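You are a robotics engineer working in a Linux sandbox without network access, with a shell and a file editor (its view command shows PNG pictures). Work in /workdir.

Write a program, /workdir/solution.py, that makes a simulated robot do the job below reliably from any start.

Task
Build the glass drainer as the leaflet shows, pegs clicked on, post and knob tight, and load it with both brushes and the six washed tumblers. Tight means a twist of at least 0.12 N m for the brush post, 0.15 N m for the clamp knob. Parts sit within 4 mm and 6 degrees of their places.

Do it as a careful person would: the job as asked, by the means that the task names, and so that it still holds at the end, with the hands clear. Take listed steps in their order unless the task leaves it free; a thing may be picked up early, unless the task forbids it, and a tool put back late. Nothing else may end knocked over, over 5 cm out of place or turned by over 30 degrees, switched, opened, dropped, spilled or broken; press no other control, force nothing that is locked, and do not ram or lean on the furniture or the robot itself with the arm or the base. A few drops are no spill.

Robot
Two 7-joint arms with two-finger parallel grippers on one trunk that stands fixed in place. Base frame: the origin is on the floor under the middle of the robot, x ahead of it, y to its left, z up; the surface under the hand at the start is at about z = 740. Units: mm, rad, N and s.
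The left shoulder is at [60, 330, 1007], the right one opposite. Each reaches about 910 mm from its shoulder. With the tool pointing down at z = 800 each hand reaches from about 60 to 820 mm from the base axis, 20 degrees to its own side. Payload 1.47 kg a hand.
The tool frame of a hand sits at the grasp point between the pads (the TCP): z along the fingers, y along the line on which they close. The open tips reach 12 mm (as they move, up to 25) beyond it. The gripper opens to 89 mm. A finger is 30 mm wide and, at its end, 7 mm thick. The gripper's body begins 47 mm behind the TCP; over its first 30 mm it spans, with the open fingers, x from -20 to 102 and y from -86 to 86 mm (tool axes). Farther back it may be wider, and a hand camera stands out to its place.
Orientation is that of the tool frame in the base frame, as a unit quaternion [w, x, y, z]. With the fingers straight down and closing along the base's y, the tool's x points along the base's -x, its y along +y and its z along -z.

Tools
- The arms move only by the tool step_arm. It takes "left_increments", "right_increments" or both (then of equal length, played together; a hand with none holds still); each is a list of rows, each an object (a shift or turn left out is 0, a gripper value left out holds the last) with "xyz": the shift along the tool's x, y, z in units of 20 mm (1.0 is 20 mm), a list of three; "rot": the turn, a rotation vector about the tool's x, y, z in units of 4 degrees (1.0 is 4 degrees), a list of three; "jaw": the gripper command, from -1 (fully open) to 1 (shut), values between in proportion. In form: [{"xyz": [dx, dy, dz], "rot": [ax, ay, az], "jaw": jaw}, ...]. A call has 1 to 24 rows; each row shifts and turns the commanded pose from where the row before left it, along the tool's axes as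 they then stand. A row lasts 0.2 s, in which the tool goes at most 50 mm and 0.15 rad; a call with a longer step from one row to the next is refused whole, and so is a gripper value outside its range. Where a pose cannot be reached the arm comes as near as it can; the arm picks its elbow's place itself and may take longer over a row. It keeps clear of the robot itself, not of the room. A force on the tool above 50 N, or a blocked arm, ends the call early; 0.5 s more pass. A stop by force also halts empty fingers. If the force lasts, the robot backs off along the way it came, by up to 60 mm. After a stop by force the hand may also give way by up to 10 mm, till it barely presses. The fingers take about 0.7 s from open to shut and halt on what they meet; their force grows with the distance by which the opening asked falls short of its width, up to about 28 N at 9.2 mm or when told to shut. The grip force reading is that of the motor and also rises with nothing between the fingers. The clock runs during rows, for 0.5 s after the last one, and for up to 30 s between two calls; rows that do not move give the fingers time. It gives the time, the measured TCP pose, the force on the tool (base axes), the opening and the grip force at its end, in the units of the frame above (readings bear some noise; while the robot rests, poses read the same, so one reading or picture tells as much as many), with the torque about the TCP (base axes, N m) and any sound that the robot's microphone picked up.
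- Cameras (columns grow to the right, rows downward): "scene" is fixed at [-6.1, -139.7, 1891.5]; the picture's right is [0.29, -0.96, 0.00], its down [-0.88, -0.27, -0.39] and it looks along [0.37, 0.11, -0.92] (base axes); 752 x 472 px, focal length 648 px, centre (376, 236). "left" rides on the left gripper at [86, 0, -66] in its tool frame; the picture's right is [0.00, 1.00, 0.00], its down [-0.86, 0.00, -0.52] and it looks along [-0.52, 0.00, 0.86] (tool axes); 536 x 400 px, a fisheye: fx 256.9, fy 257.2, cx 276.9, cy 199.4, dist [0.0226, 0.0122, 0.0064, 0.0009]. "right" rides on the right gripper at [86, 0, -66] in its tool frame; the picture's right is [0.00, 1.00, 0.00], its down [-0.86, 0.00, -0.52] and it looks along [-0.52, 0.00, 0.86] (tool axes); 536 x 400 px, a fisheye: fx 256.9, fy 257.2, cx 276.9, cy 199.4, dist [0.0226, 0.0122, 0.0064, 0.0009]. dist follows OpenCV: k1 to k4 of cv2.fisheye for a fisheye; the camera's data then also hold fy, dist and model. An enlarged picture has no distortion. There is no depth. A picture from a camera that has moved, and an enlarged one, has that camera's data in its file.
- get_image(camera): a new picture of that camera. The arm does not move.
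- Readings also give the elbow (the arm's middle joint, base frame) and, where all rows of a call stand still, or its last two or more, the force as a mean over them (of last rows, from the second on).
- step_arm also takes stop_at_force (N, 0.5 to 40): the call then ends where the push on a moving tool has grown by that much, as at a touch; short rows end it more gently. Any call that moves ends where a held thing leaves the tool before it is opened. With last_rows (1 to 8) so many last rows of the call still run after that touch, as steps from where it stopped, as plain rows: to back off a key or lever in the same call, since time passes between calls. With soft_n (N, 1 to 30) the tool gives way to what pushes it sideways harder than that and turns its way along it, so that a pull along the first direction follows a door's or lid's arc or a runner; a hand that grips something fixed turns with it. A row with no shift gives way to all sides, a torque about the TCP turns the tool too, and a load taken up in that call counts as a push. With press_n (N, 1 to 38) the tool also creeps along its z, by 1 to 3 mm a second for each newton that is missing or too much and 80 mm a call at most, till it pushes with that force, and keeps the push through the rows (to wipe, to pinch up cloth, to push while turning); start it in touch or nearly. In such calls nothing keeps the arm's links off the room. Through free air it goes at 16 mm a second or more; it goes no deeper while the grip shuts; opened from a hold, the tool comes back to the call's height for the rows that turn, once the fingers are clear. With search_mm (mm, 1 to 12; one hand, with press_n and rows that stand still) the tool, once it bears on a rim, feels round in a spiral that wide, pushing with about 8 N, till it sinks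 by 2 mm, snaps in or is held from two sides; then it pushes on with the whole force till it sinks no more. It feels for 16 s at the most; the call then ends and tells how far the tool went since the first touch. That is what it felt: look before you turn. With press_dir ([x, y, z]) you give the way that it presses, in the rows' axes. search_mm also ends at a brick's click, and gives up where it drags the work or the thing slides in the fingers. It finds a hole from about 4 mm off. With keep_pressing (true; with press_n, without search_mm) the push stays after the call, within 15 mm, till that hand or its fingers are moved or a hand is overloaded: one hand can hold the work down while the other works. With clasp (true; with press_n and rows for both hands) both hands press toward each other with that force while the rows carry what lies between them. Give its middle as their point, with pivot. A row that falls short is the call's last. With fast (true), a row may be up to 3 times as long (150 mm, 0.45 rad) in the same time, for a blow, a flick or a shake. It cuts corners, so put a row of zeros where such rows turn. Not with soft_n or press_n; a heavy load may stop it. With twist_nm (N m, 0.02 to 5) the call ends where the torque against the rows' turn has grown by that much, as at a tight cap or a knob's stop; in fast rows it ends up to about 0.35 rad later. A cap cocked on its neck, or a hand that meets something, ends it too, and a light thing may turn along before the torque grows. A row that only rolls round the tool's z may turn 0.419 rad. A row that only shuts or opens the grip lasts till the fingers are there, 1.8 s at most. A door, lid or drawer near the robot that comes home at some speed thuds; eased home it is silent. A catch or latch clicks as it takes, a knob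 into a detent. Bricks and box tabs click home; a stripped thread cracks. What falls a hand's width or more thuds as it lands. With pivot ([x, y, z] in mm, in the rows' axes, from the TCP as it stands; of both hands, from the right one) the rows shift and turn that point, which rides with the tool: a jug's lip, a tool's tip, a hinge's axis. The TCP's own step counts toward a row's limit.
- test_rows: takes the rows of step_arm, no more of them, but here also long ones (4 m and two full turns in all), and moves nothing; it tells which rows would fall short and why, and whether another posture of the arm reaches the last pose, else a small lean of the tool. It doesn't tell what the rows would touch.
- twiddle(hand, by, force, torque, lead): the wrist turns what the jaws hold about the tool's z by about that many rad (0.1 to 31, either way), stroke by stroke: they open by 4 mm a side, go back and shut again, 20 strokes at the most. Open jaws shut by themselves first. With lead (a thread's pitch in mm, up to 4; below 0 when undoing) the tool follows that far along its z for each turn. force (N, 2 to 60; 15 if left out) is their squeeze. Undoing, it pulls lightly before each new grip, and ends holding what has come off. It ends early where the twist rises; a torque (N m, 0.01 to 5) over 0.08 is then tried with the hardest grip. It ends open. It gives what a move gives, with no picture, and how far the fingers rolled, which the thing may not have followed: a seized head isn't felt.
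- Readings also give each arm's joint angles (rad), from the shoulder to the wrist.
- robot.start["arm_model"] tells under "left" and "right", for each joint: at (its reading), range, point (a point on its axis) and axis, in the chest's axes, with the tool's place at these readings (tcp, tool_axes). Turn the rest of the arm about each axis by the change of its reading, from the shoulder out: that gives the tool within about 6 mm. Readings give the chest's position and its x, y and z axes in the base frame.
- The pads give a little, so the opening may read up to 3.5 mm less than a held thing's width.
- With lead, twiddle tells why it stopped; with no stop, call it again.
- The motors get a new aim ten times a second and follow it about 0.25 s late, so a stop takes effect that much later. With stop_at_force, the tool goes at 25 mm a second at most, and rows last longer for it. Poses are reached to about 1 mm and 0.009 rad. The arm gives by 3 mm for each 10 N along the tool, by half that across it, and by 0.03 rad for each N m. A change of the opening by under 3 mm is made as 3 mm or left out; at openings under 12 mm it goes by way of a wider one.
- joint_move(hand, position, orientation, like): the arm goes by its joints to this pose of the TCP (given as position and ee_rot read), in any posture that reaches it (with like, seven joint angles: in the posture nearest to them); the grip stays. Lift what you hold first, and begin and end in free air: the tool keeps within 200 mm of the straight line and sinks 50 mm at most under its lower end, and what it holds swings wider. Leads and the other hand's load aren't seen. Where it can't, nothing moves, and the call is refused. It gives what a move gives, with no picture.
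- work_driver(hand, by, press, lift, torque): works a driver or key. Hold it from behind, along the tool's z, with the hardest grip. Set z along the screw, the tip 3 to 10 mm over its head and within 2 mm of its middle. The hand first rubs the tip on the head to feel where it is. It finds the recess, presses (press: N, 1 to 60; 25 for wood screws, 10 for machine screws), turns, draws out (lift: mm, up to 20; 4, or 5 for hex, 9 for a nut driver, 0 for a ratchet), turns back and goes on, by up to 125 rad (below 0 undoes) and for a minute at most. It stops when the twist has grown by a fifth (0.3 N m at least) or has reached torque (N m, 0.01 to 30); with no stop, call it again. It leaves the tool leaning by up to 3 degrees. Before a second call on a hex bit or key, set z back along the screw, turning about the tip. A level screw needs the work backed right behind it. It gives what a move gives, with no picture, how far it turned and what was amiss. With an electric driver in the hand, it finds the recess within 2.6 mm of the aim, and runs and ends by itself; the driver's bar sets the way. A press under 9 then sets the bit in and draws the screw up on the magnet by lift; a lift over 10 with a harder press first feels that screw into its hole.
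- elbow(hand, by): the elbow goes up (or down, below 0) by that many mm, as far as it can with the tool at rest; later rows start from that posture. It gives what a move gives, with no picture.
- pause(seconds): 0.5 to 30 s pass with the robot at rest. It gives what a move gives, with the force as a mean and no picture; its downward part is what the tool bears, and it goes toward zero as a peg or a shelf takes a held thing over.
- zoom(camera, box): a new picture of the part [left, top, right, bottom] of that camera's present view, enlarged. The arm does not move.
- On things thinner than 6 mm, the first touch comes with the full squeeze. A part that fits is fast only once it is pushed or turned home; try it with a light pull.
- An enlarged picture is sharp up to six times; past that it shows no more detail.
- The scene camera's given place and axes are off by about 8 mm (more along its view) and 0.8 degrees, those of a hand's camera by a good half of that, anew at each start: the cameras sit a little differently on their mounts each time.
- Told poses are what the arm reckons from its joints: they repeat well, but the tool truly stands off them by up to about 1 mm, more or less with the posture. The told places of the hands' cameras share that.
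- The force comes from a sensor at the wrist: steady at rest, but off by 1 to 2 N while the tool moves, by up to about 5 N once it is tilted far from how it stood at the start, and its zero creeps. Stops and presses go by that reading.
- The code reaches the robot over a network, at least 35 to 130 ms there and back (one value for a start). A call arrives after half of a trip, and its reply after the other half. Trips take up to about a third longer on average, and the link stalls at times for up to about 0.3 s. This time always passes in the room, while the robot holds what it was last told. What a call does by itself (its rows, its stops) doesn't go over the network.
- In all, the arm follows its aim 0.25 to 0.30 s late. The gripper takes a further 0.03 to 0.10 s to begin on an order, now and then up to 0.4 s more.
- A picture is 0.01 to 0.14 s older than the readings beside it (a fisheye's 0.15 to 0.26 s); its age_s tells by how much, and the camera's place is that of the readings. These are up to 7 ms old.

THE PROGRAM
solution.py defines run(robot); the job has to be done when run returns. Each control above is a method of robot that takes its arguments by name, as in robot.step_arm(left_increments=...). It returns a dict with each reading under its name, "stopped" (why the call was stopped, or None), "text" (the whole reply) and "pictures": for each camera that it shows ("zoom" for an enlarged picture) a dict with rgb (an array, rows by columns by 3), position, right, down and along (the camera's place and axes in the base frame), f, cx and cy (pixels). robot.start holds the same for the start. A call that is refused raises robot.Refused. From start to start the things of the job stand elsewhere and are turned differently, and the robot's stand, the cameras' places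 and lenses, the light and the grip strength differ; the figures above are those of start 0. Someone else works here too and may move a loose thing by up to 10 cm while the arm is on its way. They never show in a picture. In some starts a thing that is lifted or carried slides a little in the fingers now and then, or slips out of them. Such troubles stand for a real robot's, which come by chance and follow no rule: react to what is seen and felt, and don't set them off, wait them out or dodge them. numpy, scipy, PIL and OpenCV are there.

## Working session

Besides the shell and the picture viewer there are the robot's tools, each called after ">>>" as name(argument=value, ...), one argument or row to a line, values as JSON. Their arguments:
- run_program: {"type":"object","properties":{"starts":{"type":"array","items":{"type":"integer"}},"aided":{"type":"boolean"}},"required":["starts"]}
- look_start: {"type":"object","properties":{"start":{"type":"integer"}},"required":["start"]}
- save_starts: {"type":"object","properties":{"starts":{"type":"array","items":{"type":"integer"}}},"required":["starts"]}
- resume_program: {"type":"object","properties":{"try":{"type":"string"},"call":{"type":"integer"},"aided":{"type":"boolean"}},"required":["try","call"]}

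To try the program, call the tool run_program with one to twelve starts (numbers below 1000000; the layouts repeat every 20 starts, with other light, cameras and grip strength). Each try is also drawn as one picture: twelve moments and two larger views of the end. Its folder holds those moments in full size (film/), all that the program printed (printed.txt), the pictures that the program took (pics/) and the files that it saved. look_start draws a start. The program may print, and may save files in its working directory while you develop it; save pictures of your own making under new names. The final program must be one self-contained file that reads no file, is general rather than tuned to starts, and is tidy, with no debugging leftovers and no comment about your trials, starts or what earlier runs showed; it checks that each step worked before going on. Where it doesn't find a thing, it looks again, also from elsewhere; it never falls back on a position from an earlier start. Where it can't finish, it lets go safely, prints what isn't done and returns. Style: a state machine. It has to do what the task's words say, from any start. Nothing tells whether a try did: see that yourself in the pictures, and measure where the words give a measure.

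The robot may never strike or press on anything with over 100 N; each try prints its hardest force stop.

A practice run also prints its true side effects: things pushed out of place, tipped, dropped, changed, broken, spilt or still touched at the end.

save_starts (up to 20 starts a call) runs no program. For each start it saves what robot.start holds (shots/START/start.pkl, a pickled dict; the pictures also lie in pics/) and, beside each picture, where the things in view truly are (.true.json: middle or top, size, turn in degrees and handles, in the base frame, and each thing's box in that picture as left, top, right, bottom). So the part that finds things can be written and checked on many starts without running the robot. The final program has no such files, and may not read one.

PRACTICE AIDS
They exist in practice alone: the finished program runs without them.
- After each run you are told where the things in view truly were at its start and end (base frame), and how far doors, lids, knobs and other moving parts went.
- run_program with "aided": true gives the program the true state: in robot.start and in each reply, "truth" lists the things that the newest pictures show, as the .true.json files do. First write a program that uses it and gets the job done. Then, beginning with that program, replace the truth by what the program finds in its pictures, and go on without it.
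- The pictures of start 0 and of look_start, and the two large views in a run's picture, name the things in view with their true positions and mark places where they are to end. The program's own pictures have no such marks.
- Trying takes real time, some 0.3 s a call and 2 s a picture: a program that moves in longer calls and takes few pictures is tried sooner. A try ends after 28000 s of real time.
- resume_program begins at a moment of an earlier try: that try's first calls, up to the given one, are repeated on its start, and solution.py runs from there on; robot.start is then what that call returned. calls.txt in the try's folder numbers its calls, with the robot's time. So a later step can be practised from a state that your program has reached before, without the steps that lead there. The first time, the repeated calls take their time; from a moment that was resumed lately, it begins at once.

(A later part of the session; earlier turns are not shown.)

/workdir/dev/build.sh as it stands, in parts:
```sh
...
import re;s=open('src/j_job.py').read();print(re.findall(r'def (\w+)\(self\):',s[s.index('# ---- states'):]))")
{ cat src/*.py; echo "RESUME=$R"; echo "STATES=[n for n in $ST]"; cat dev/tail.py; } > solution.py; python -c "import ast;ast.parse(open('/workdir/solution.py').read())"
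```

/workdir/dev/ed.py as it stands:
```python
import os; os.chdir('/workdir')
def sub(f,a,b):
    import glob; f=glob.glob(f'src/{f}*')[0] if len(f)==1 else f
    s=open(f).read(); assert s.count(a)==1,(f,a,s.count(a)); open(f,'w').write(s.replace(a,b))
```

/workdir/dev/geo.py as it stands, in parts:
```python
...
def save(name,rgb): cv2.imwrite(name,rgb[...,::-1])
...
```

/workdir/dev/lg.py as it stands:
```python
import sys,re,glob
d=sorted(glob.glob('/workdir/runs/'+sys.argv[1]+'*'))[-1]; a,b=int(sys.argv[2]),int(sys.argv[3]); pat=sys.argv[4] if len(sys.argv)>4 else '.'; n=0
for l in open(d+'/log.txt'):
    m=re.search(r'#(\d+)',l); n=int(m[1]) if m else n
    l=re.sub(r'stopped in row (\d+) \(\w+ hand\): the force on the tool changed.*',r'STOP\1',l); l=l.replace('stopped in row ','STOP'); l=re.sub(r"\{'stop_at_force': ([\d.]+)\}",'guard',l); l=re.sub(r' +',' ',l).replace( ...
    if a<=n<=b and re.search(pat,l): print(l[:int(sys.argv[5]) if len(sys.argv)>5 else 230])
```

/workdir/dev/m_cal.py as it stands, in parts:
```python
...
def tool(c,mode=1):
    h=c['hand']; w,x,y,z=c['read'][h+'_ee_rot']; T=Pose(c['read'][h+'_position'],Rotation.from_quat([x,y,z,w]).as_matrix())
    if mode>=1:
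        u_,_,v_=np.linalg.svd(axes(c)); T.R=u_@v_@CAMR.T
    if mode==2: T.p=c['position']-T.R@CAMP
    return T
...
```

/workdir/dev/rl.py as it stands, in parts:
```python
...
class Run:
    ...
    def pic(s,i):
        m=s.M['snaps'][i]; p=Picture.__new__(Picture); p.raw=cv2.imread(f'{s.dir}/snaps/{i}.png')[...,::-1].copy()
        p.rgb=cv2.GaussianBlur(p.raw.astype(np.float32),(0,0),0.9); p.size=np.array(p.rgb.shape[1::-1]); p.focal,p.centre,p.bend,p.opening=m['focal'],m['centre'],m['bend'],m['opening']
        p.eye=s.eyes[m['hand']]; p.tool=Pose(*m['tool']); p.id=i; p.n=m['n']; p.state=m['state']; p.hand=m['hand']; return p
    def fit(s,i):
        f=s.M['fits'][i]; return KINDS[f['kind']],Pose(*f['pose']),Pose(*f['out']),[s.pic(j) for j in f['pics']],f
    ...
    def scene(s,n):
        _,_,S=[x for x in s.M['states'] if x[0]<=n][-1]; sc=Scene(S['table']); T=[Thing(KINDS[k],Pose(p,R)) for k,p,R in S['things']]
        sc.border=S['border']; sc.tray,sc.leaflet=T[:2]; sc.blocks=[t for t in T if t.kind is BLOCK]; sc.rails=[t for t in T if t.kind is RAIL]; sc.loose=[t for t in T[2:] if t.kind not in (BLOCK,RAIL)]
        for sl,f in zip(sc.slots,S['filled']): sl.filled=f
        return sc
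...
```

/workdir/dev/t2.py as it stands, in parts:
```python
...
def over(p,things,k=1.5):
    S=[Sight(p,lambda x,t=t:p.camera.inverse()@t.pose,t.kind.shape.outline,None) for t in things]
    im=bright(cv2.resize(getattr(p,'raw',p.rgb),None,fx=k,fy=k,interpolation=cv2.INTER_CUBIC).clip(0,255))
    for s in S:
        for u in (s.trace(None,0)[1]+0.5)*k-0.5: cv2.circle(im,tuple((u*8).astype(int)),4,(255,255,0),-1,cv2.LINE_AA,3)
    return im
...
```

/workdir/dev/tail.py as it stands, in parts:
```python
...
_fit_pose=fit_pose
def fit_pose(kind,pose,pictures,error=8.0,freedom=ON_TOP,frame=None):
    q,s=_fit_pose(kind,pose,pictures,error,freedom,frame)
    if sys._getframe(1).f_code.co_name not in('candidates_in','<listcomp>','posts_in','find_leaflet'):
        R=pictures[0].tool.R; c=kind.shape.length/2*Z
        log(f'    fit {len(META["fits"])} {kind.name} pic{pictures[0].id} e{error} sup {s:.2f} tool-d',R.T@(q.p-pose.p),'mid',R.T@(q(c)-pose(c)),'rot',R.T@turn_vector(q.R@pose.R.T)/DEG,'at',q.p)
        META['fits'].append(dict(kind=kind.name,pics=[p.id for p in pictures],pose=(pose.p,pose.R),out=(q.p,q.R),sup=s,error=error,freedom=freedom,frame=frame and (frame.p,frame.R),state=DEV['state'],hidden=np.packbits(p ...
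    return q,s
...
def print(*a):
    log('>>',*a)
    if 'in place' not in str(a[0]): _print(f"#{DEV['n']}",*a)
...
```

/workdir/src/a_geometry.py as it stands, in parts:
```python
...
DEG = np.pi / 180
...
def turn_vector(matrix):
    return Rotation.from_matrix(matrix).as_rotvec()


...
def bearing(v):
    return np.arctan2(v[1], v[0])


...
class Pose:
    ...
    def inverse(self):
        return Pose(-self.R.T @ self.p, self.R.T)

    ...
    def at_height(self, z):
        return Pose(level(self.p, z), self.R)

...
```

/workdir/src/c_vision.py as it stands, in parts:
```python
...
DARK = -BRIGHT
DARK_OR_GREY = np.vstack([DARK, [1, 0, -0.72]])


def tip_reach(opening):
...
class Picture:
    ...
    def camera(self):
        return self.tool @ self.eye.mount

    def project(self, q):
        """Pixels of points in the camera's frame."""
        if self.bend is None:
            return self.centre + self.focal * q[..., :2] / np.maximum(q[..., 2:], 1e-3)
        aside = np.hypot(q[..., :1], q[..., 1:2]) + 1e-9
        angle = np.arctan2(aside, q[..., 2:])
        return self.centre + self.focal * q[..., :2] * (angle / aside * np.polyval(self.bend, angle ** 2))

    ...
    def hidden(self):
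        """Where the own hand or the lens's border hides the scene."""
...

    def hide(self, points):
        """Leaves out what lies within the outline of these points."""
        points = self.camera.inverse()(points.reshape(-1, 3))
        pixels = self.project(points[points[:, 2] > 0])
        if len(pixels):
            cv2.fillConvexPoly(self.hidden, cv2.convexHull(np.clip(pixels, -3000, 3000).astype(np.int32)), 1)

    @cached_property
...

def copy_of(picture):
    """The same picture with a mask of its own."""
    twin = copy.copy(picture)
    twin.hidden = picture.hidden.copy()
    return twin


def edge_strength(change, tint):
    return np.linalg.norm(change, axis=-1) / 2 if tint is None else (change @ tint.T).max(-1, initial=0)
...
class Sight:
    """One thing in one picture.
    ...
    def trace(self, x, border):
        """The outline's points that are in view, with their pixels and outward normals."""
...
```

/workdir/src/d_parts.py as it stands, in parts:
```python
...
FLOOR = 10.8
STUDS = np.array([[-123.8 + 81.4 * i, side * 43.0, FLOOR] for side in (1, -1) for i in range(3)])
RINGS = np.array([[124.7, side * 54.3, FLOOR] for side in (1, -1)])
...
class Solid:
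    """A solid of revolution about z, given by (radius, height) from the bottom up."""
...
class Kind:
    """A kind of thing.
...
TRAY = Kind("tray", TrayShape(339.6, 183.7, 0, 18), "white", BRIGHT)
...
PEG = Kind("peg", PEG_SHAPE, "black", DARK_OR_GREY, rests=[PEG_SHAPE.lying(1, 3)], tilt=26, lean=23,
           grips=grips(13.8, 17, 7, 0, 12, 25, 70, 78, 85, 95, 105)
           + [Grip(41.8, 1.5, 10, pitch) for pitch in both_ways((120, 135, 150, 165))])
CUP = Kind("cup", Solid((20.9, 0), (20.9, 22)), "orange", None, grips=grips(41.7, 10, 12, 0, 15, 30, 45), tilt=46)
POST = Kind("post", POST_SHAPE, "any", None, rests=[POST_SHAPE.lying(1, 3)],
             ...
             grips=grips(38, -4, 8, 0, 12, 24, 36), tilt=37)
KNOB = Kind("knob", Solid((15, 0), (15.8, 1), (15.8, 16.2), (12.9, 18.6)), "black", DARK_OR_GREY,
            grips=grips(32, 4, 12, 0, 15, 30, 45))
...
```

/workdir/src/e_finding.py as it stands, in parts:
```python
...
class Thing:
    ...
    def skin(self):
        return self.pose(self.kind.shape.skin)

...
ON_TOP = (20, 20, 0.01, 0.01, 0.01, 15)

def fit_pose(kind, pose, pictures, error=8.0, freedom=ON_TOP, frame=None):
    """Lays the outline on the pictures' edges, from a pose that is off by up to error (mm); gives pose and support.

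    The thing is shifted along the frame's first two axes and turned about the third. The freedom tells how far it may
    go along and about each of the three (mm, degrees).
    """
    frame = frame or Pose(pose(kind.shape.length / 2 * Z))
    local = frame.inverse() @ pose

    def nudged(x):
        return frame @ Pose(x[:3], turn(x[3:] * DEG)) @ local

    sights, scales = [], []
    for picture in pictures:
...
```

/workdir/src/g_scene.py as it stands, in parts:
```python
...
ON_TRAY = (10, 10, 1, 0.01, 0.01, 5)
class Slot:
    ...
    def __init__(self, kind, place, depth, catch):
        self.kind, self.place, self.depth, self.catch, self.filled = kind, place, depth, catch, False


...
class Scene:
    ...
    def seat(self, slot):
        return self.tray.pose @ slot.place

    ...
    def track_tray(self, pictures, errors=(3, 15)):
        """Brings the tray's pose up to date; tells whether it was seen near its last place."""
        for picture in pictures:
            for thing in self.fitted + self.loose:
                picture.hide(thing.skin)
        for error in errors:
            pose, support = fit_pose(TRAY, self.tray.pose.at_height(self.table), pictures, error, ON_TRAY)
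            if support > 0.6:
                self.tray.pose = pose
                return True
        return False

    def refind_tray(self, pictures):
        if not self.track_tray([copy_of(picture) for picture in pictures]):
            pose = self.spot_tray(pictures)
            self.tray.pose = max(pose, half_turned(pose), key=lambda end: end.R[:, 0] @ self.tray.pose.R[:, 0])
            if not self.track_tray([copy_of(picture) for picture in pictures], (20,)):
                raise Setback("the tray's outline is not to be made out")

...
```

```bash
cd /workdir/dev; grep -c heard ../runs/022_start41/log.txt; cat > t.py <<'EOF'
from rl import *
R=Run('019'); ims=[]
STUD=Kind('stud',Solid((3.8,0),(3.8,15)),'white',None)
rows={}
for i,f in enumerate(R.M['fits'][:92]):
    if f['kind']!='tray' or f['sup']<0.6 or len(f['pics'])>1: continue
    _,a,T,P,_=R.fit(i); p=P[0]; sc=R.scene(p.n); o=[]
    n=sum(s.filled for s in sc.slots[:6])+(f['state']=='check')
    for k,st in enumerate(STUDS):
        kind=PEG if k<n else STUD
        if f['state']=='insert' and k==n: continue
        q,s=fit_pose(kind,T@Pose(st),[p],2.5); d=T.inverse()(q.p)-st
        o.append(f"{kind.name[0]}{k}({d[0]:+.1f},{d[1]:+.1f}){s:.1f}" if s>0.3 else '-')
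    print(i,f['state'][:3],p.hand[0],T.p,' '.join(o))
p=R.pic(22); T=R.fit(11)[2]; im=over(p,[Thing(STUD,T@Pose(s)) for s in STUDS],4)
save('../tmp/a.png',im[100:1300,300:1300])
EOF
rm -f ../tmp/*.png; python t.py
```

```text
0
4 ins r [510.17 -61.76 740.13] s1(-1.0,+0.4)0.6 s2(-0.5,+0.4)0.8 - s4(-1.3,+2.2)0.7 s5(+1.0,-1.1)0.9
5 che r [510.83 -61.43 739.94] p0(-1.3,-0.2)1.0 p1(+2.8,-0.2)0.3 s2(-1.2,+0.5)0.5 s3(-1.5,+2.7)0.8 s4(-1.9,+2.4)0.9 s5(+0.1,-0.4)0.7
11 ins r [510.58 -62.99 739.53] p0(-1.9,+0.1)1.0 - s3(-1.5,+3.7)0.8 s4(-0.5,-0.9)0.6 s5(+0.3,-0.4)0.7
17 ins r [505.64 -70.08 739.63] p0(-2.4,+0.1)1.0 s2(+0.1,+0.6)0.4 s3(-2.3,+0.6)0.7 s4(-1.5,+0.2)0.7 s5(+0.5,-0.8)0.9
18 che r [505.72 -68.87 739.73] p0(-1.5,-0.0)1.0 p1(-0.7,+0.0)1.0 p2(-2.7,-4.1)0.4 s3(-0.5,+2.3)0.7 s4(-2.3,+2.1)0.7 s5(-3.7,+2.3)0.7
24 ins r [505.7  -69.07 739.75] - p1(-0.8,+0.1)1.0 - s4(-0.7,-0.9)0.7 s5(-2.7,+2.9)0.9
25 che r [505.9  -68.45 739.85] p0(-1.1,-0.0)1.0 p1(-0.5,+0.1)1.0 p2(+0.2,+0.1)1.0 p3(-2.5,-4.8)0.5 s4(+0.4,+2.5)0.8 s5(-1.2,+3.2)0.9
31 ins r [506.54 -68.28 740.12] p0(-1.4,-0.6)1.0 p1(-0.7,-0.6)1.0 p2(+0.2,-0.8)0.7 s4(-0.7,-0.7)0.8 s5(-0.2,-0.4)0.7
32 che r [506.17 -67.93 739.97] p0(-1.2,+0.1)1.0 p1(-0.4,+0.1)1.0 p2(+0.4,+0.2)1.0 p3(-1.3,+0.0)1.0 - s5(-3.6,+2.4)0.7
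38 ins r [505.66 -68.66 739.88] p0(-1.6,-0.2)1.0 p1(-0.7,+0.1)0.9 p2(+0.4,+0.2)1.0 p3(-1.7,-0.4)1.0 s5(+0.3,-0.4)0.7
39 che r [505.97 -68.18 739.73] p0(-1.5,+0.2)1.0 p1(-0.7,+0.1)1.0 p2(+0.1,+0.1)1.0 p3(-1.6,+0.1)1.0 p4(-0.8,+0.0)1.0 -
50 ins l [505.71 -67.37 739.82] p0(-1.1,+0.2)0.9 p1(-0.5,+0.1)0.9 p2(+0.3,-0.0)1.0 p3(-1.6,+0.0)1.0 p4(-0.8,-0.0)1.0
51 che l [506.23 -67.53 740.05] p0(-1.2,+0.0)1.0 p1(-0.5,+0.0)1.0 p2(+0.0,+0.1)1.0 p3(-1.2,-0.2)1.0 p4(-0.6,+0.2)1.0 p5(+0.0,+0.1)1.0
56 ins r [505.47 -67.82 740.15] - - p2(+0.8,-0.0)1.0 - p4(+0.3,+0.1)0.9 p5(+0.9,-0.6)0.9
57 che r [505.45 -67.99 739.87] p0(-1.5,+0.3)1.0 p1(-0.7,+0.2)1.0 p2(-0.1,+0.2)1.0 p3(-1.5,+0.1)1.0 p4(-0.9,-0.0)1.0 p5(-0.1,+0.0)1.0
68 ins l [505.37 -67.87 739.75] - - p2(+0.4,-0.3)0.9 - p4(-0.7,-0.4)1.0 p5(+0.3,-0.3)1.0
69 che l [505.39 -67.67 740.18] p0(-1.0,+0.4)1.0 p1(-0.4,+0.3)1.0 p2(+0.1,+0.1)1.0 p3(-1.2,+0.3)1.0 p4(-0.7,+0.3)1.0 p5(-0.1,+0.2)1.0
71 che l [506.08 -67.11 740.35] - p1(+0.3,+0.4)1.0 p2(+0.9,+0.2)1.0 p3(-0.2,+0.5)1.0 p4(+0.4,+0.6)1.0 p5(+1.0,+0.4)1.0
73 che l [505.83 -68.93 740.39] - p1(-0.9,+0.0)1.0 p2(-0.4,+0.3)1.0 p3(-1.6,+0.1)1.0 p4(-1.3,+0.2)1.0 p5(-0.3,+0.3)1.0
77 ins r [505.68 -68.15 740.04] p0(-1.6,-0.3)1.0 p1(-0.5,-0.2)1.0 p2(+0.2,-0.3)1.0 p3(-1.4,-0.3)1.0 p4(-0.7,-0.3)1.0 p5(+0.2,-0.4)1.0
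78 che r [505.95 -67.7  740.29] p0(-1.2,-0.1)1.0 p1(-0.6,-0.1)1.0 p2(+0.0,+0.0)1.0 p3(-1.4,-0.1)1.0 p4(-0.8,-0.1)1.0 p5(+0.0,-0.1)1.0
82 ins r [505.73 -67.91 740.3 ] p0(-1.6,-0.2)1.0 p1(-0.8,-0.2)1.0 p2(-0.1,-0.2)1.0 p3(-1.4,-0.2)1.0 p4(-0.9,-0.2)1.0 p5(-0.1,-0.1)0.9
83 che r [505.67 -67.81 740.66] p0(-0.9,-0.1)1.0 p1(-0.6,-0.1)1.0 p2(-0.2,+0.0)1.0 p3(-1.0,+0.2)1.0 p4(-0.9,+0.1)1.0 p5(-0.1,+0.0)1.0
90 ins r [505.51 -67.75 740.24] p0(-1.3,-0.2)1.0 p1(-0.7,-0.2)1.0 p2(-0.0,-0.2)1.0 p3(-1.4,-0.2)1.0 p4(-0.8,-0.3)1.0 p5(+0.0,-0.2)1.0
91 che r [505.69 -68.1  740.34] p0(-1.3,+0.1)1.0 p1(-0.8,+0.0)1.0 p2(-0.2,+0.0)1.0 p3(-1.5,+0.1)1.0 p4(-0.9,+0.2)1.0 p5(-0.5,-0.1)1.0
```

View /workdir/tmp/a.png

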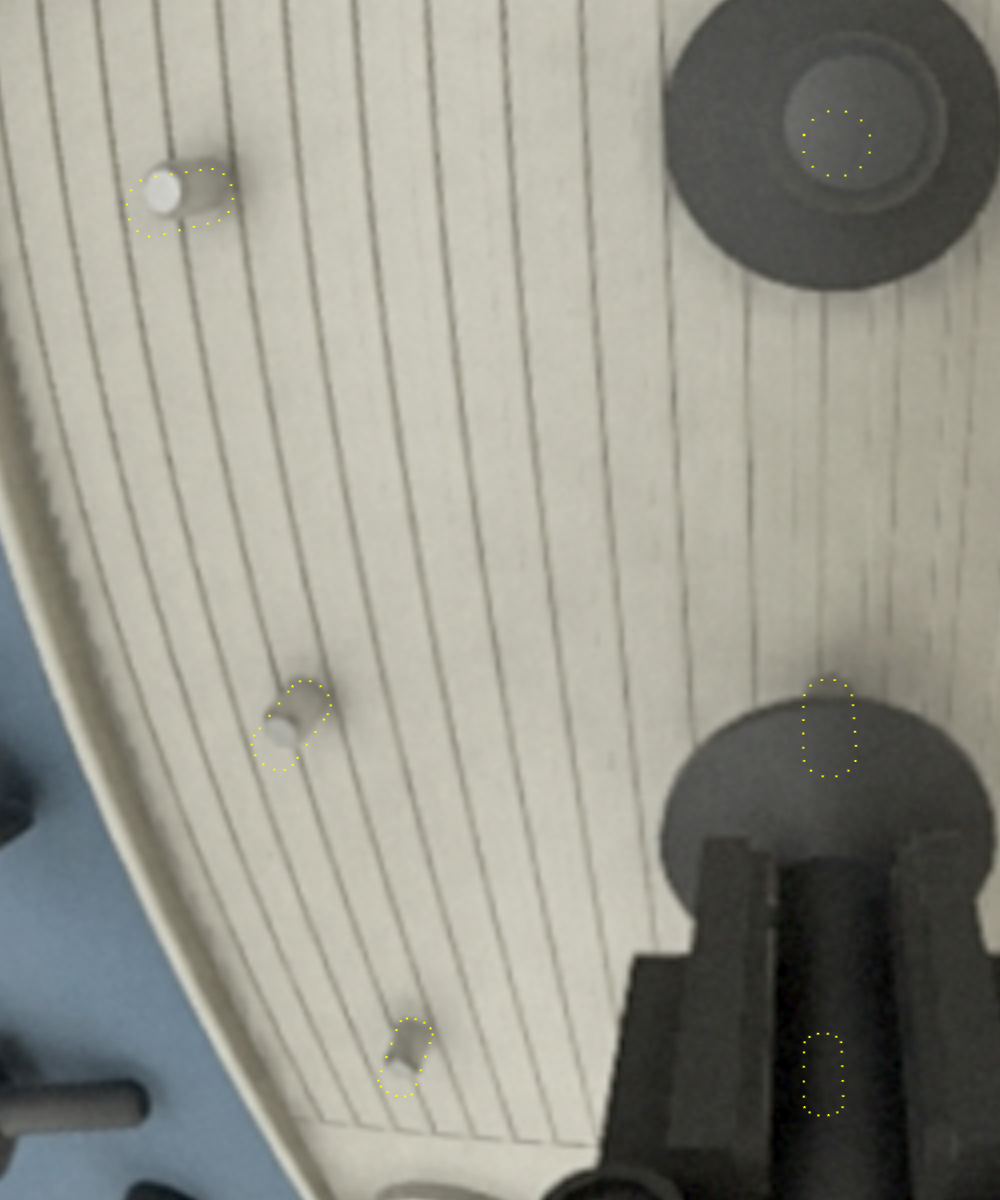

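```bash
cd /workdir/dev; python lg.py 019 285 440 'fit .* (cup|knob|post)|plan' 170; rm -f ../tmp/*.png; python rl.py 019 54 55 58 60 61 67 86 89 79
```

```text
 plan right pitch 0 [278.4 21.7 740.1] -> [554.4 -194.7 750.9] slot
 fit 53 cup pic57 e6 sup 0.91 tool-d [-0.3 -2.9 0.] mid [-0.3 -2.9 0.] rot [-0. -0. -1.5] at [275.5 21.2 740.1]
 fit 54 cup pic58 e3 sup 0.95 tool-d [-0.4 0.3 0.3] mid [-0.9 0.3 0.3] rot [-0.1 3. 0.] at [555.5 -194.3 779.5]
 fit 55 cup pic59 e3 sup 0.95 tool-d [0. 0.1 -0.1] mid [0.1 0.1 -0.1] rot [-0.1 -0.1 -0.] at [554.1 -195.1 780.1]
 fit 58 cup pic61 e4 sup 0.87 tool-d [2.2 -1.3 0.4] mid [2.2 -1.3 0.4] rot [-0.2 0. 1.1] at [554.5 -192.6 750.7]
 plan left pitch 15 [321.6 -342.5 740.1] -> [445.3 -190. 750.7] slot
 fit 59 cup pic62 e6 sup 0.66 tool-d [-0.7 2.2 -0.2] mid [-0.7 2.2 -0.2] rot [-0.7 0. 2.8] at [319.5 -343.3 740.1]
 fit 60 cup pic63 e3 sup 0.84 tool-d [-0.8 0.2 1.4] mid [-1.4 0.2 1.3] rot [-0.2 3.4 -0.] at [445.9 -190.4 778.5]
 fit 61 cup pic64 e3 sup 0.85 tool-d [-0.1 -0. 0.1] mid [-0. -0. 0.1] rot [0. -0.5 0.] at [444.9 -189. 779.9]
 fit 64 cup pic66 e3 sup 0.90 tool-d [-0.5 -0. -0.1] mid [-0.5 -0. -0.1] rot [0. -0. 0.] at [304.8 -104.7 764.4]
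 plan left pitch 0 [305.4 -105.5 740.1] -> [445.3 -190. 750.7] slot
 fit 65 cup pic67 e6 sup 0.69 tool-d [2.2 -0. -0.] mid [2.2 -0. -0.] rot [-0. -0. -1.2] at [306.7 -107.3 740.1]
 fit 66 cup pic68 e3 sup 0.95 tool-d [-2.4 0.2 1.4] mid [-2.9 0.2 1.4] rot [-0.1 2.6 -0.] at [443.5 -188.9 778.1]
 fit 67 cup pic69 e3 sup 0.92 tool-d [0.2 0.1 -0.4] mid [0.2 0.1 -0.4] rot [-0. 0.2 -0.] at [445.2 -190. 780.3]
 fit 70 cup pic71 e4 sup 0.76 tool-d [4. -0.6 0.7] mid [4. -0.6 0.7] rot [-0.2 0. 1.] at [448.6 -187.2 751.]
 fit 72 cup pic72 e4 sup 0.70 tool-d [2.6 -4. 0.5] mid [2.6 -4. 0.5] rot [-0.1 0. 0.7] at [450.5 -190.4 751.2]
 fit 74 cup pic73 e4 sup 0.85 tool-d [0.4 0.6 0.1] mid [0.4 0.6 0.1] rot [0. 0. -0.2] at [444.7 -190.4 751.2]
 plan right pitch 0 [408.2 -406.1 745.7] -> [499.6 -193.5 751.2] slot
 fit 75 post pic74 e6 sup 0.70 tool-d [-0.4 -0.2 -0.] mid [-0.4 -0.2 -0.] rot [0. -0. -0.] at [407.8 -405.8 745.7]
 fit 76 post pic75 e3 sup 0.90 tool-d [0.6 0.3 -1.4] mid [0.3 0.5 -1.4] rot [0.2 0.3 0.] at [500.8 -194.2 792.3]
 fit 79 post pic77 e4 sup 0.94 tool-d [0.2 0.4 0.] mid [0.2 0.4 0.] rot [-0.1 0. 0.8] at [500. -192.7 751.1]
 plan right pitch 0 [298.5 273.9 753.1] -> [499.9 -192.3 856.6] slot
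 plan left pitch 0 [335.8 -210.7 740.1] -> [499.6 -192.4 863.5] slot
 fit 85 knob pic82 e6 sup 0.98 tool-d [-0.2 0.2 0.] mid [-0.2 0.2 0.] rot [0. 0. 0.4] at [335.5 -210.7 740.1]
 fit 86 knob pic83 e3 sup 1.00 tool-d [-2.1 -0.2 2.1] mid [-1.6 -0.2 2.1] rot [0.1 -3.1 0.] at [497.7 -192.6 899.8]
 fit 87 knob pic84 e3 sup 0.96 tool-d [-0.2 -0.1 -0.1] mid [-0.1 -0.1 -0.1] rot [0.1 -1.1 0.] at [340.2 -70.8 764.9]
 plan right pitch 0 [340.3 -70. 740.1] -> [499.6 -192.4 863.5] slot
 fit 88 knob pic85 e6 sup 1.00 tool-d [-0.1 0.6 0.] mid [-0.1 0.6 0.] rot [-0. -0. 0.4] at [340.7 -70.5 740.1]
 fit 89 knob pic86 e3 sup 1.00 tool-d [-0.8 0.5 0.3] mid [-0.5 0.4 0.3] rot [-0.2 -1.5 -0.] at [498.6 -193.2 901.3]
 fit 92 knob pic88 e4 sup 0.76 tool-d [-0.7 -0.3 -0.1] mid [-0.7 -0.3 -0.1] rot [-0. 0. 0.1] at [499. -192.8 863.1]
 plan right pitch 0 [610.7 -549. 740.1] -> [445.9 -190.1 779.1] slot
```

View /workdir/tmp/a.png

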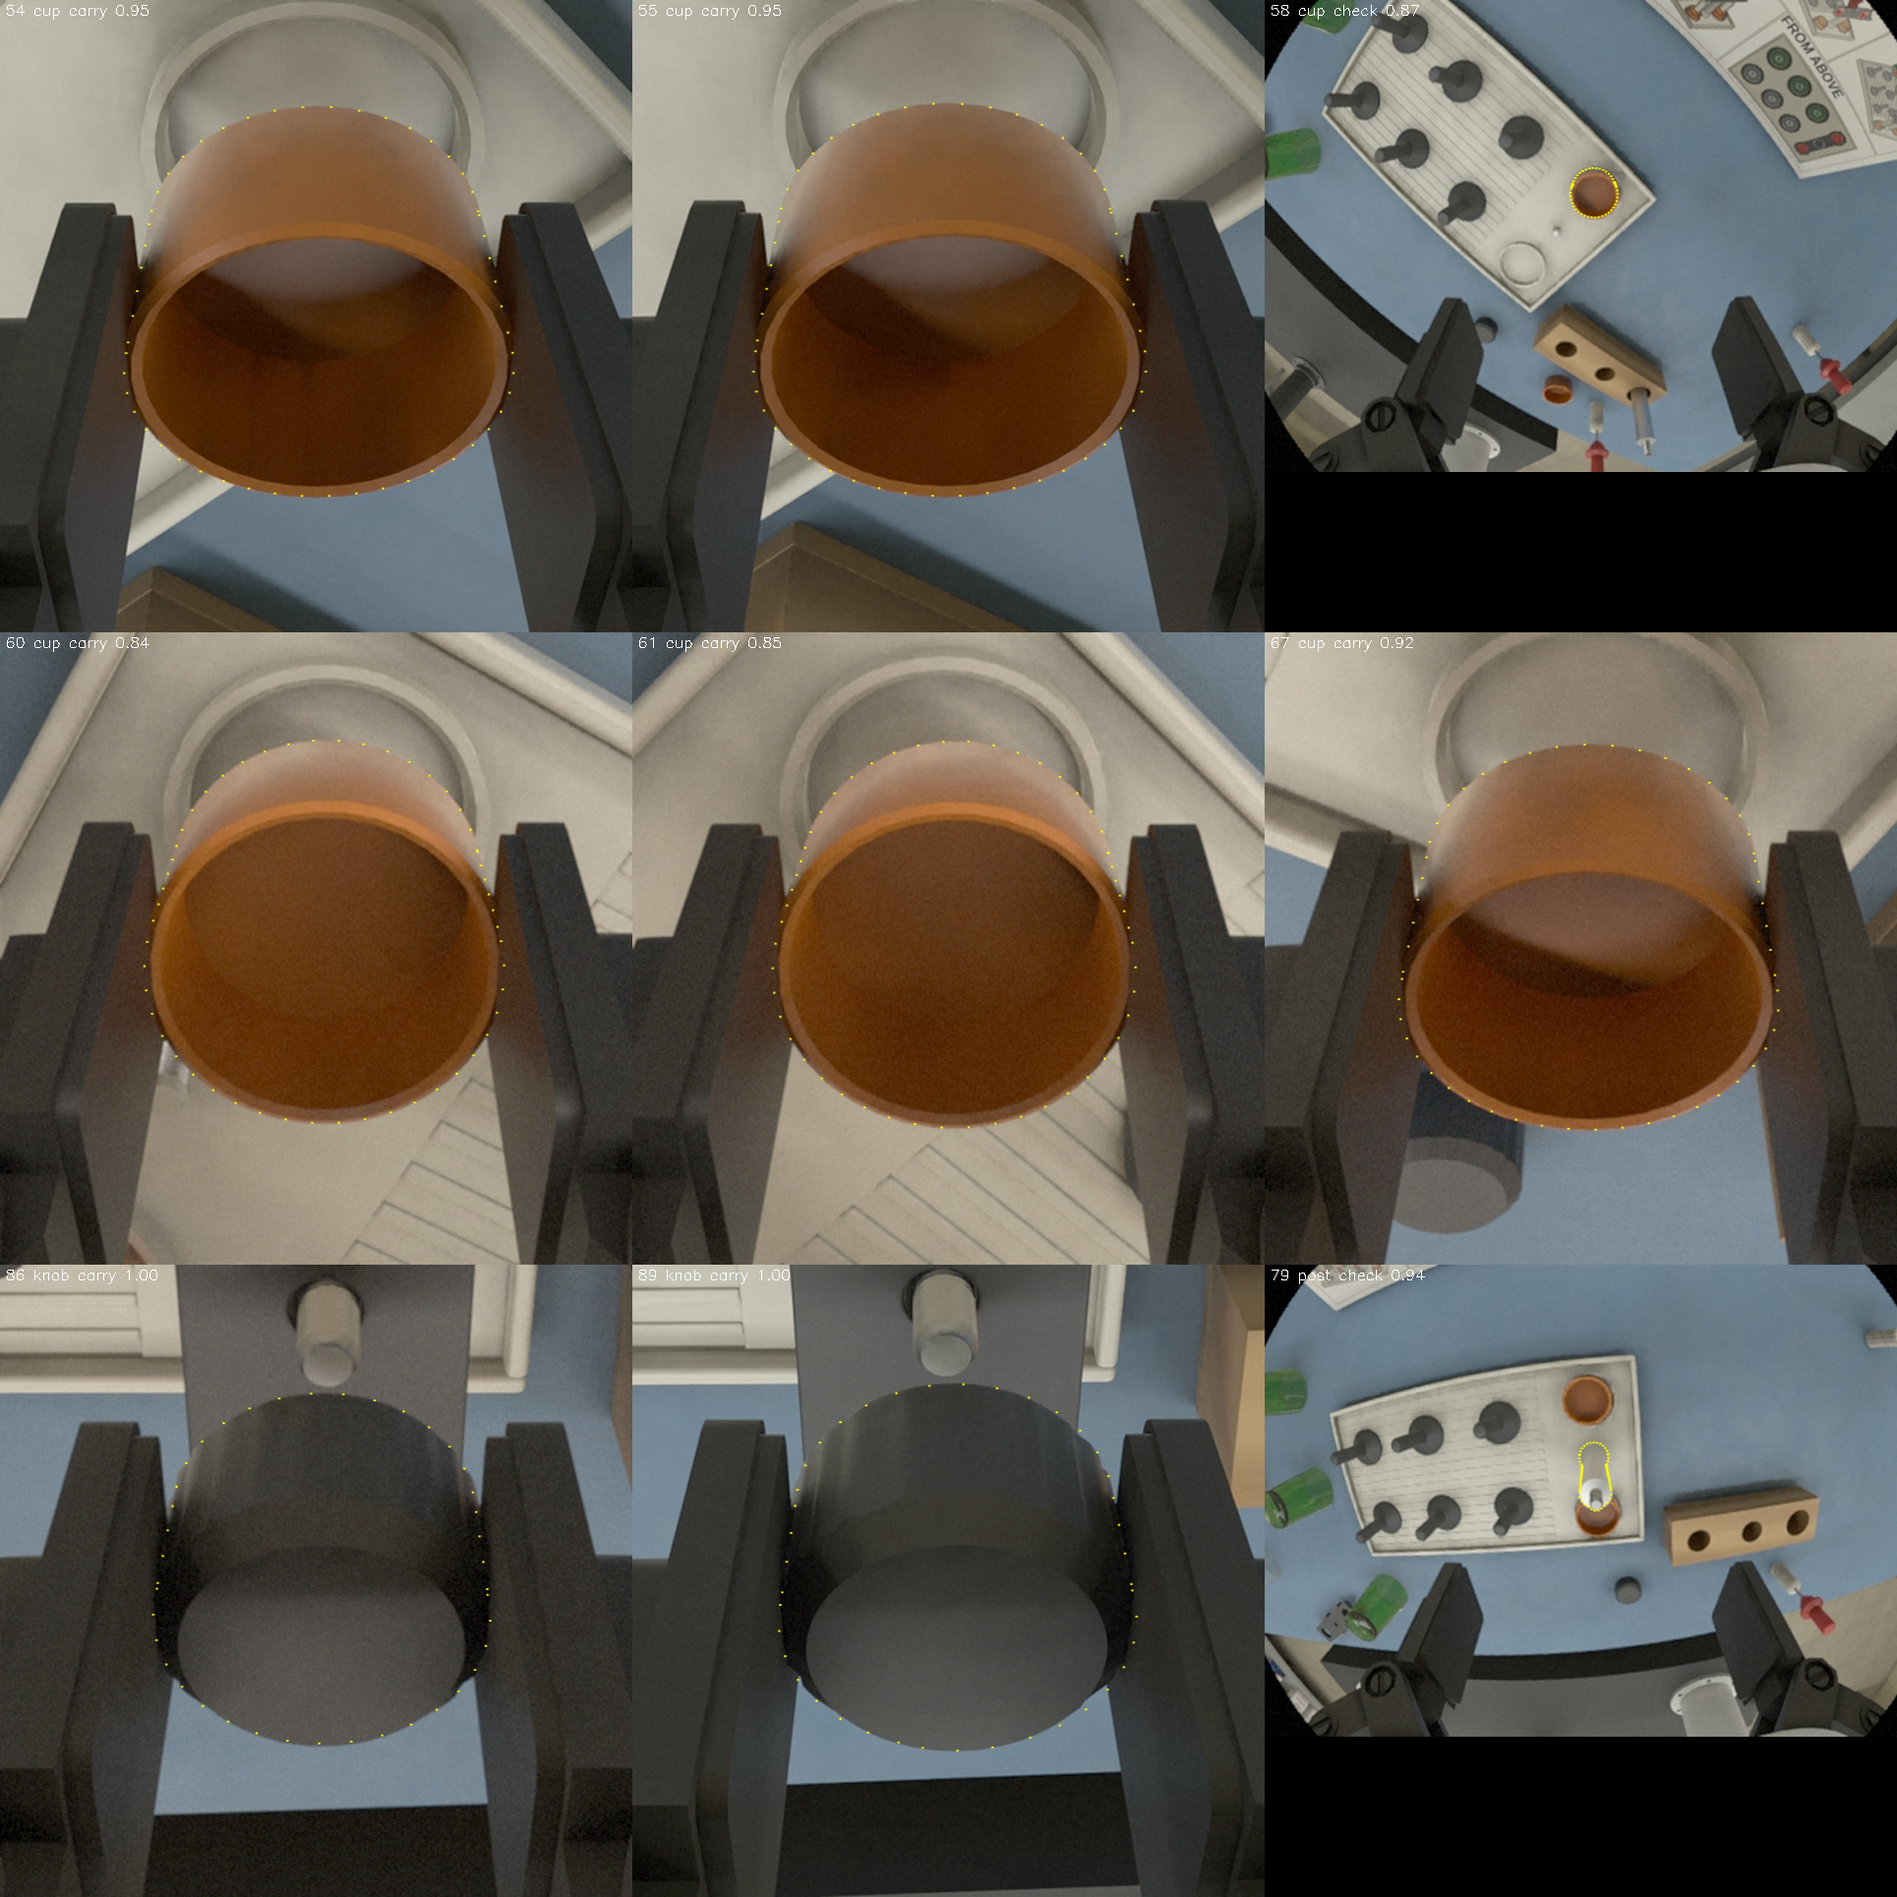

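```bash
cd /workdir/dev; cat > t.py <<'EOF'
from rl import *
R=Run('019')
WARM=np.array([[0.5,0,-0.6]])
def test(kind,ids,base):
    o=[]
    for i,b in zip(ids,base):
        _,a,_,P,f=R.fit(i); a=P[0].tool@(R.fit(b)[3][0].tool.inverse()@R.fit(b)[1])
        q,s=fit_pose(kind,a,P,3,f['freedom'],Pose(*f['frame'])); T=P[0].tool.R; c=kind.shape.length/2*Z
        d=T.T@(q(c)-a(c)); o.append(f"({d[0]:+.1f},{d[2]:+.1f},{(T.T@turn_vector(q.R@a.R.T))[1]/DEG:+.1f}°){s:.2f}")
    return ' '.join(o)
for r0,r1,h in ((20.9,20.9,22),(20.9,20.9,21.3),(20.6,20.6,22),(20.6,20.6,21.3),(20.9,20.6,22),(20.7,20.7,21),(20.4,20.4,22)):
    k=Kind('cup',Solid((r0,0),(r1,h)),'orange',WARM); print(r0,r1,h,test(k,(54,55,60,61,64,66,67),(54,54,60,60,60,66,66)))
for prof in (((15,0),(15.8,1),(15.8,16.2),(12.9,18.6)),((15,0),(15.5,1),(15.5,16.2),(12.9,18.6)),((15.3,0),(15.8,1),(15.8,16.2),(12.9,18.6)),((15,0),(15.8,1),(15.8,16.2),(12.9,19.2)),((15,0),(15.5,1),(15.5,16.2),(12.9,19.2))):
    k=Kind('knob',Solid(*prof),'black',DARK_OR_GREY); print(prof,test(k,(86,87,89),(86,86,89)))
k=Kind('cup',Solid((20.7,0),(20.7,21.5)),'orange',WARM)
for i in (53,58,59,65,70,72,74):
    _,a,b,P,f=R.fit(i); q,s=fit_pose(k,a,P,f['error']); print(i,f['state'],q.p-a.p,round(s,2),'old',b.p-a.p,f['sup'])
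EOF
python t.py
```

```text
20.9 20.9 22 (-0.9,+0.3,+2.7°)0.89 (-0.9,+0.3,+2.4°)0.92 (-1.3,+1.3,+1.8°)0.95 (-1.3,+1.3,+2.3°)0.89 (-1.9,+1.2,+1.7°)0.89 (-2.8,+1.3,+2.2°)0.90 (-2.9,+1.4,+1.8°)0.87
20.9 20.9 21.3 (-0.4,-0.5,+1.7°)0.92 (-0.4,-0.6,+1.6°)0.92 (-0.5,+0.3,+0.5°)0.92 (-0.5,+0.3,+0.5°)0.92 (-1.1,+0.2,+0.9°)0.92 (-2.2,+0.3,+1.3°)0.92 (-2.2,+0.3,+1.2°)0.89
20.6 20.6 22 (+0.0,-0.7,+3.1°)0.95 (-0.0,-0.6,+2.7°)0.92 (-0.3,+0.3,+2.4°)0.95 (-0.3,+0.2,+3.1°)0.95 (-0.8,+0.1,+2.2°)0.92 (-1.7,+0.2,+2.7°)0.90 (-1.9,+0.3,+2.1°)0.87
20.6 20.6 21.3 (+0.5,-1.5,+2.1°)0.92 (+0.6,-1.5,+2.0°)0.92 (+0.5,-0.8,+1.0°)0.92 (+0.6,-0.8,+1.2°)0.90 (-0.1,-0.9,+1.7°)0.90 (-1.2,-0.7,+1.7°)0.90 (-1.2,-0.8,+1.6°)0.87
20.9 20.6 22 (-0.8,+0.0,+2.4°)0.92 (-0.8,+0.0,+2.2°)0.92 (-0.9,+0.7,+2.0°)0.95 (-0.9,+0.7,+2.4°)0.95 (-1.5,+0.6,+1.9°)0.95 (-2.5,+0.8,+2.4°)0.87 (-2.5,+0.7,+2.3°)0.85
20.7 20.7 21 (+0.4,-1.5,+1.6°)0.95 (+0.5,-1.6,+1.4°)0.92 (+0.5,-0.8,+0.3°)0.89 (+0.6,-0.9,+0.2°)0.89 (-0.1,-0.9,+0.6°)0.92 (-1.3,-0.8,+1.1°)0.89 (-1.3,-0.8,+1.1°)0.86
20.4 20.4 22 (+0.6,-1.3,+3.4°)0.92 (+0.6,-1.2,+3.0°)0.89 (+0.4,-0.5,+3.2°)0.95 (+0.4,-0.5,+2.7°)0.95 (-0.1,-0.6,+2.8°)0.95 (-1.0,-0.7,+3.2°)0.87 (-1.2,-0.4,+2.4°)0.90
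((15, 0), (15.8, 1), (15.8, 16.2), (12.9, 18.6)) (-1.6,+2.1,-3.1°)1.00 (-1.7,+2.0,-2.6°)0.96 (-0.5,+0.3,-1.5°)1.00
((15, 0), (15.5, 1), (15.5, 16.2), (12.9, 18.6)) (-0.1,+0.3,-0.8°)1.00 (-0.1,+0.2,-0.2°)0.97 (+0.3,-0.5,+0.4°)1.00
((15.3, 0), (15.8, 1), (15.8, 16.2), (12.9, 18.6)) (-1.6,+1.9,-1.8°)1.00 (-1.7,+1.9,-1.5°)0.97 (-0.7,+0.3,-0.4°)1.00
((15, 0), (15.8, 1), (15.8, 16.2), (12.9, 19.2)) (-1.5,+2.0,-2.0°)1.00 (-1.7,+2.1,-1.9°)1.00 (-1.3,+1.4,-1.8°)1.00
((15, 0), (15.5, 1), (15.5, 16.2), (12.9, 19.2)) (-0.5,+1.0,+1.4°)1.00 (-0.7,+1.1,+1.3°)1.00 (-0.4,+0.5,+1.7°)1.00
53 approach [-2.92 -0.76  0.  ] 0.96 old [-2.85 -0.41 -0.  ] 0.9056603773584906
58 check [-0.46  0.44  0.  ] 0.85 old [0.74 2.5  0.  ] 0.8703703703703703
59 approach [-2.38 -0.61  0.  ] 0.93 old [-2.13 -0.83 -0.  ] 0.660377358490566
65 approach [ 0.33 -0.34  0.  ] 0.96 old [ 1.3  -1.81 -0.  ] 0.6851851851851852
70 check [0.21 0.86 0.  ] 0.85 old [3.35 2.44 0.  ] 0.7592592592592594
72 check [1.12 0.43 0.  ] 0.79 old [ 4.6  -1.39 -0.  ] 0.6981132075471698
74 check [1.93 1.49 0.  ] 0.94 old [-0.66  0.32  0.  ] 0.8518518518518519
```

```bash
cd /workdir/dev; python - <<'EOF'
from ed import sub
sub('c','DARK_OR_GREY = np.vstack([DARK, [1, 0, -0.72]])\n','DARK_OR_GREY = np.vstack([DARK, [1, 0, -0.72]])\nWARM = np.array([[0.5, 0, -0.6]])\n')
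sub('d','[[-123.8 + 81.4 * i, side * 43.0, FLOOR]','[[-125.1 + 82.05 * i, side * 43.0, FLOOR]')
sub('d','Solid((20.9, 0), (20.9, 22)), "orange", None,','Solid((20.9, 0), (20.9, 21)), "orange", WARM,')
sub('d','Solid((15, 0), (15.8, 1), (15.8, 16.2), (12.9, 18.6))','Solid((15, 0), (15.5, 1), (15.5, 16.2), (12.9, 18.6))')
sub('e','''def fit_pose(kind, pose, pictures, error=8.0, freedom=ON_TOP, frame=None):''','''def fit_pose(kind, pose, pictures, error=8.0, freedom=ON_TOP, frame=None, riders=()):''')
sub('e','''    go along and about each of the three (mm, degrees).
''','''    go along and about each of the three (mm, degrees). Riders are parts that are fixed to it: kind, place and picture.
''')
sub('e','''    for picture in pictures:
        outline = kind.shape.outline(pose.inverse()(picture.camera.p))
        sight = Sight(picture, lambda x, camera=picture.camera.inverse(): camera @ nudged(x),
                      lambda eye, outline=outline: outline, kind.tint, picture.hidden)
        points = sight.trace(np.zeros(6), 4)[0]
''','''    for part, place, picture in [(kind, Pose(), picture) for picture in pictures] + list(riders):
        points, tangents = part.shape.outline((pose @ place).inverse()(picture.camera.p))
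        sight = Sight(picture, lambda x, camera=picture.camera.inverse(): camera @ nudged(x),
                      lambda eye, outline=(place(points), tangents @ place.R.T): outline, part.tint, picture.hidden)
        points = sight.trace(np.zeros(6), 4)[0]
''')
sub('g','''        for picture in pictures:
            for thing in self.fitted + self.loose:
                picture.hide(thing.skin)
        for error in errors:
            pose, support = fit_pose(TRAY, self.tray.pose.at_height(self.table), pictures, error, ON_TRAY)
''','''        fast = [slot for slot in self.slots if slot.fast]
        rims = [picture.without(self.fitted + self.loose) for picture in pictures]
        others = [Thing(slot.kind, self.seat(slot)) for slot in self.slots if slot.filled and not slot.fast]
        views = [picture.without(others) for picture in pictures]
        riders = [(slot.kind, slot.place, view) for slot in fast for view in views]
        for error in errors:
            pose, support = fit_pose(TRAY, self.tray.pose.at_height(self.table), rims, error, ON_TRAY, riders=riders)
''')
sub('g','''        if not self.track_tray([copy_of(picture) for picture in pictures]):''','''        if not self.track_tray(pictures):''')
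sub('g','''            if not self.track_tray([copy_of(picture) for picture in pictures], (20,)):''','''            if not self.track_tray(pictures, (20,)):''')
sub('g','''        self.kind, self.place, self.depth, self.catch, self.filled = kind, place, depth, catch, False
''','''        self.kind, self.place, self.depth, self.catch = kind, place, depth, catch
        self.filled, self.fast, self.failures = False, False, 0
''')
sub('g','''        for picture in pictures:
            picture.hide(self.leaflet.skin)
        found = []
''','''        pictures, found = [picture.without([self.leaflet]) for picture in pictures], []
''')
sub('c','''    def hide(self, points):
        """Leaves out what lies within the outline of these points."""
        points = self.camera.inverse()(points.reshape(-1, 3))
        pixels = self.project(points[points[:, 2] > 0])
        if len(pixels):
            cv2.fillConvexPoly(self.hidden, cv2.convexHull(np.clip(pixels, -3000, 3000).astype(np.int32)), 1)
''','''    def without(self, things):
        """The same picture with these things left out."""
        twin = copy.copy(self)
        twin.hidden = self.hidden.copy()
        for thing in things:
            points = self.camera.inverse()(thing.skin.reshape(-1, 3))
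            pixels = self.project(points[points[:, 2] > 0])
            if len(pixels):
                cv2.fillConvexPoly(twin.hidden, cv2.convexHull(np.clip(pixels, -3000, 3000).astype(np.int32)), 1)
        return twin
''')
sub('c','''def copy_of(picture):
    """The same picture with a mask of its own."""
    twin = copy.copy(picture)
    twin.hidden = picture.hidden.copy()
    return twin


''','')
sub('dev/tail.py','''def fit_pose(kind,pose,pictures,error=8.0,freedom=ON_TOP,frame=None):
    q,s=_fit_pose(kind,pose,pictures,error,freedom,frame)''','''def fit_pose(kind,pose,pictures,error=8.0,freedom=ON_TOP,frame=None,riders=()):
    q,s=_fit_pose(kind,pose,pictures,error,freedom,frame,riders)''')
sub('dev/tail.py',",hidden=np.packbits(pictures[0].hidden>0))",")")
EOF
grep -n "copy_of\|\.hide(" *.py ../src/*.py | cut -c1-150
cat > t.py <<'EOF'
from rl import *
import time
R=Run('019')
for i,f in enumerate(R.M['fits'][:102]):
    if f['kind']!='tray' or len(f['pics'])>1 or f['error']>3: continue
    _,a,T,P,_=R.fit(i); p=P[0]; sc=R.scene(p.n); sc.tray.pose=a
    for s in sc.slots: s.fast=s.filled and s.kind is PEG
    t=time.time(); ok=sc.track_tray([p]); q=sc.tray.pose
    print(i,f['state'][:3],p.hand[0],'old',T.p,round(bearing(T.R[:,0])/DEG,2),'new',q.p,round(bearing(q.R[:,0])/DEG,2),ok,round(time.time()-t,2))
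EOF
python t.py
```

```text
t4.py:25:    for p in V: p.hide(leaf.pose(LEAFLET.shape.skin))
xk.py:6:        at=h.aim; h.move(at.shifted(110*Z)); p=h.snap(); sc.track_tray([copy_of(p)])
../src/j_job.py:79:        rough, close, trays = self.scene.spot_tray([copy_of(picture) for picture in pictures]), [], []
../src/j_job.py:96:        if not scene.track_tray([copy_of(picture)]):
../src/j_job.py:203:        picture.hide(hand.carried.skin)
4 ins r old [510.17 -61.76 740.13] -92.91 new [510.17 -61.76 740.13] -92.91 True 0.08
5 che r old [510.83 -61.43 739.94] -92.86 new [510.7  -61.43 739.85] -92.84 True 0.06
11 ins r old [510.58 -62.99 739.53] -92.87 new [510.66 -62.43 739.61] -92.84 True 0.08
17 ins r old [505.64 -70.08 739.63] -92.88 new [505.77 -69.   739.74] -92.85 True 0.08
18 che r old [505.72 -68.87 739.73] -92.82 new [505.73 -68.8  739.74] -92.81 True 0.06
24 ins r old [505.7  -69.07 739.75] -92.82 new [505.74 -68.93 739.81] -92.81 True 0.07
25 che r old [505.9  -68.45 739.85] -92.84 new [505.93 -68.61 739.82] -92.84 True 0.09
31 ins r old [506.54 -68.28 740.12] -92.81 new [506.04 -68.23 740.05] -92.77 True 0.15
32 che r old [506.17 -67.93 739.97] -92.77 new [506.22 -68.01 740.05] -92.8 True 0.12
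38 ins r old [505.66 -68.66 739.88] -92.78 new [505.68 -68.53 740.35] -92.73 True 0.21
39 che r old [505.97 -68.18 739.73] -92.76 new [506.02 -68.08 739.82] -92.78 True 0.12
50 ins l old [505.71 -67.37 739.82] -92.67 new [505.72 -67.5  739.84] -92.76 True 0.27
51 che l old [506.23 -67.53 740.05] -92.77 new [506.28 -67.52 739.87] -92.77 True 0.15
56 ins r old [505.47 -67.82 740.15] -92.75 new [505.45 -68.71 740.44] -92.7 True 0.18
57 che r old [505.45 -67.99 739.87] -92.73 new [505.63 -67.94 740.02] -92.76 True 0.14
62 ins l old [505.45 -67.99 740.13] -92.73 new [507.01 -67.87 740.14] -93.32 True 0.05
68 ins l old [505.37 -67.87 739.75] -92.8 new [505.07 -68.   739.7 ] -92.73 True 0.14
69 che l old [505.39 -67.67 740.18] -92.72 new [505.52 -67.71 739.99] -92.78 True 0.14
71 che l old [506.08 -67.11 740.35] -92.75 new [506.33 -67.79 740.04] -92.83 True 0.12
73 che l old [505.83 -68.93 740.39] -92.88 new [506.04 -68.65 740.2 ] -92.85 True 0.13
77 ins r old [505.68 -68.15 740.04] -92.7 new [505.5  -68.29 740.12] -92.69 True 0.16
78 che r old [505.95 -67.7  740.29] -92.77 new [505.9  -67.66 740.23] -92.76 True 0.14
82 ins r old [505.73 -67.91 740.3 ] -92.78 new [505.61 -67.79 740.3 ] -92.77 True 0.15
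83 che r old [505.67 -67.81 740.66] -92.78 new [505.63 -67.68 740.33] -92.78 True 0.14
90 ins r old [505.51 -67.75 740.24] -92.75 new [505.37 -67.72 740.24] -92.74 True 0.15
91 che r old [505.69 -68.1  740.34] -92.7 new [505.73 -67.84 740.07] -92.74 True 0.12
95 ins r old [505.57 -68.09 740.02] -92.7 new [505.65 -67.97 740.05] -92.73 True 0.15
96 che r old [505.77 -67.89 739.95] -92.72 new [505.91 -67.77 739.97] -92.73 True 0.19
98 che r old [505.66 -68.28 740.24] -92.82 new [505.98 -68.3  739.97] -92.86 True 0.13
100 che r old [506.23 -67.31 740.19] -92.69 new [506.49 -67.97 740.08] -92.79 True 0.14
```

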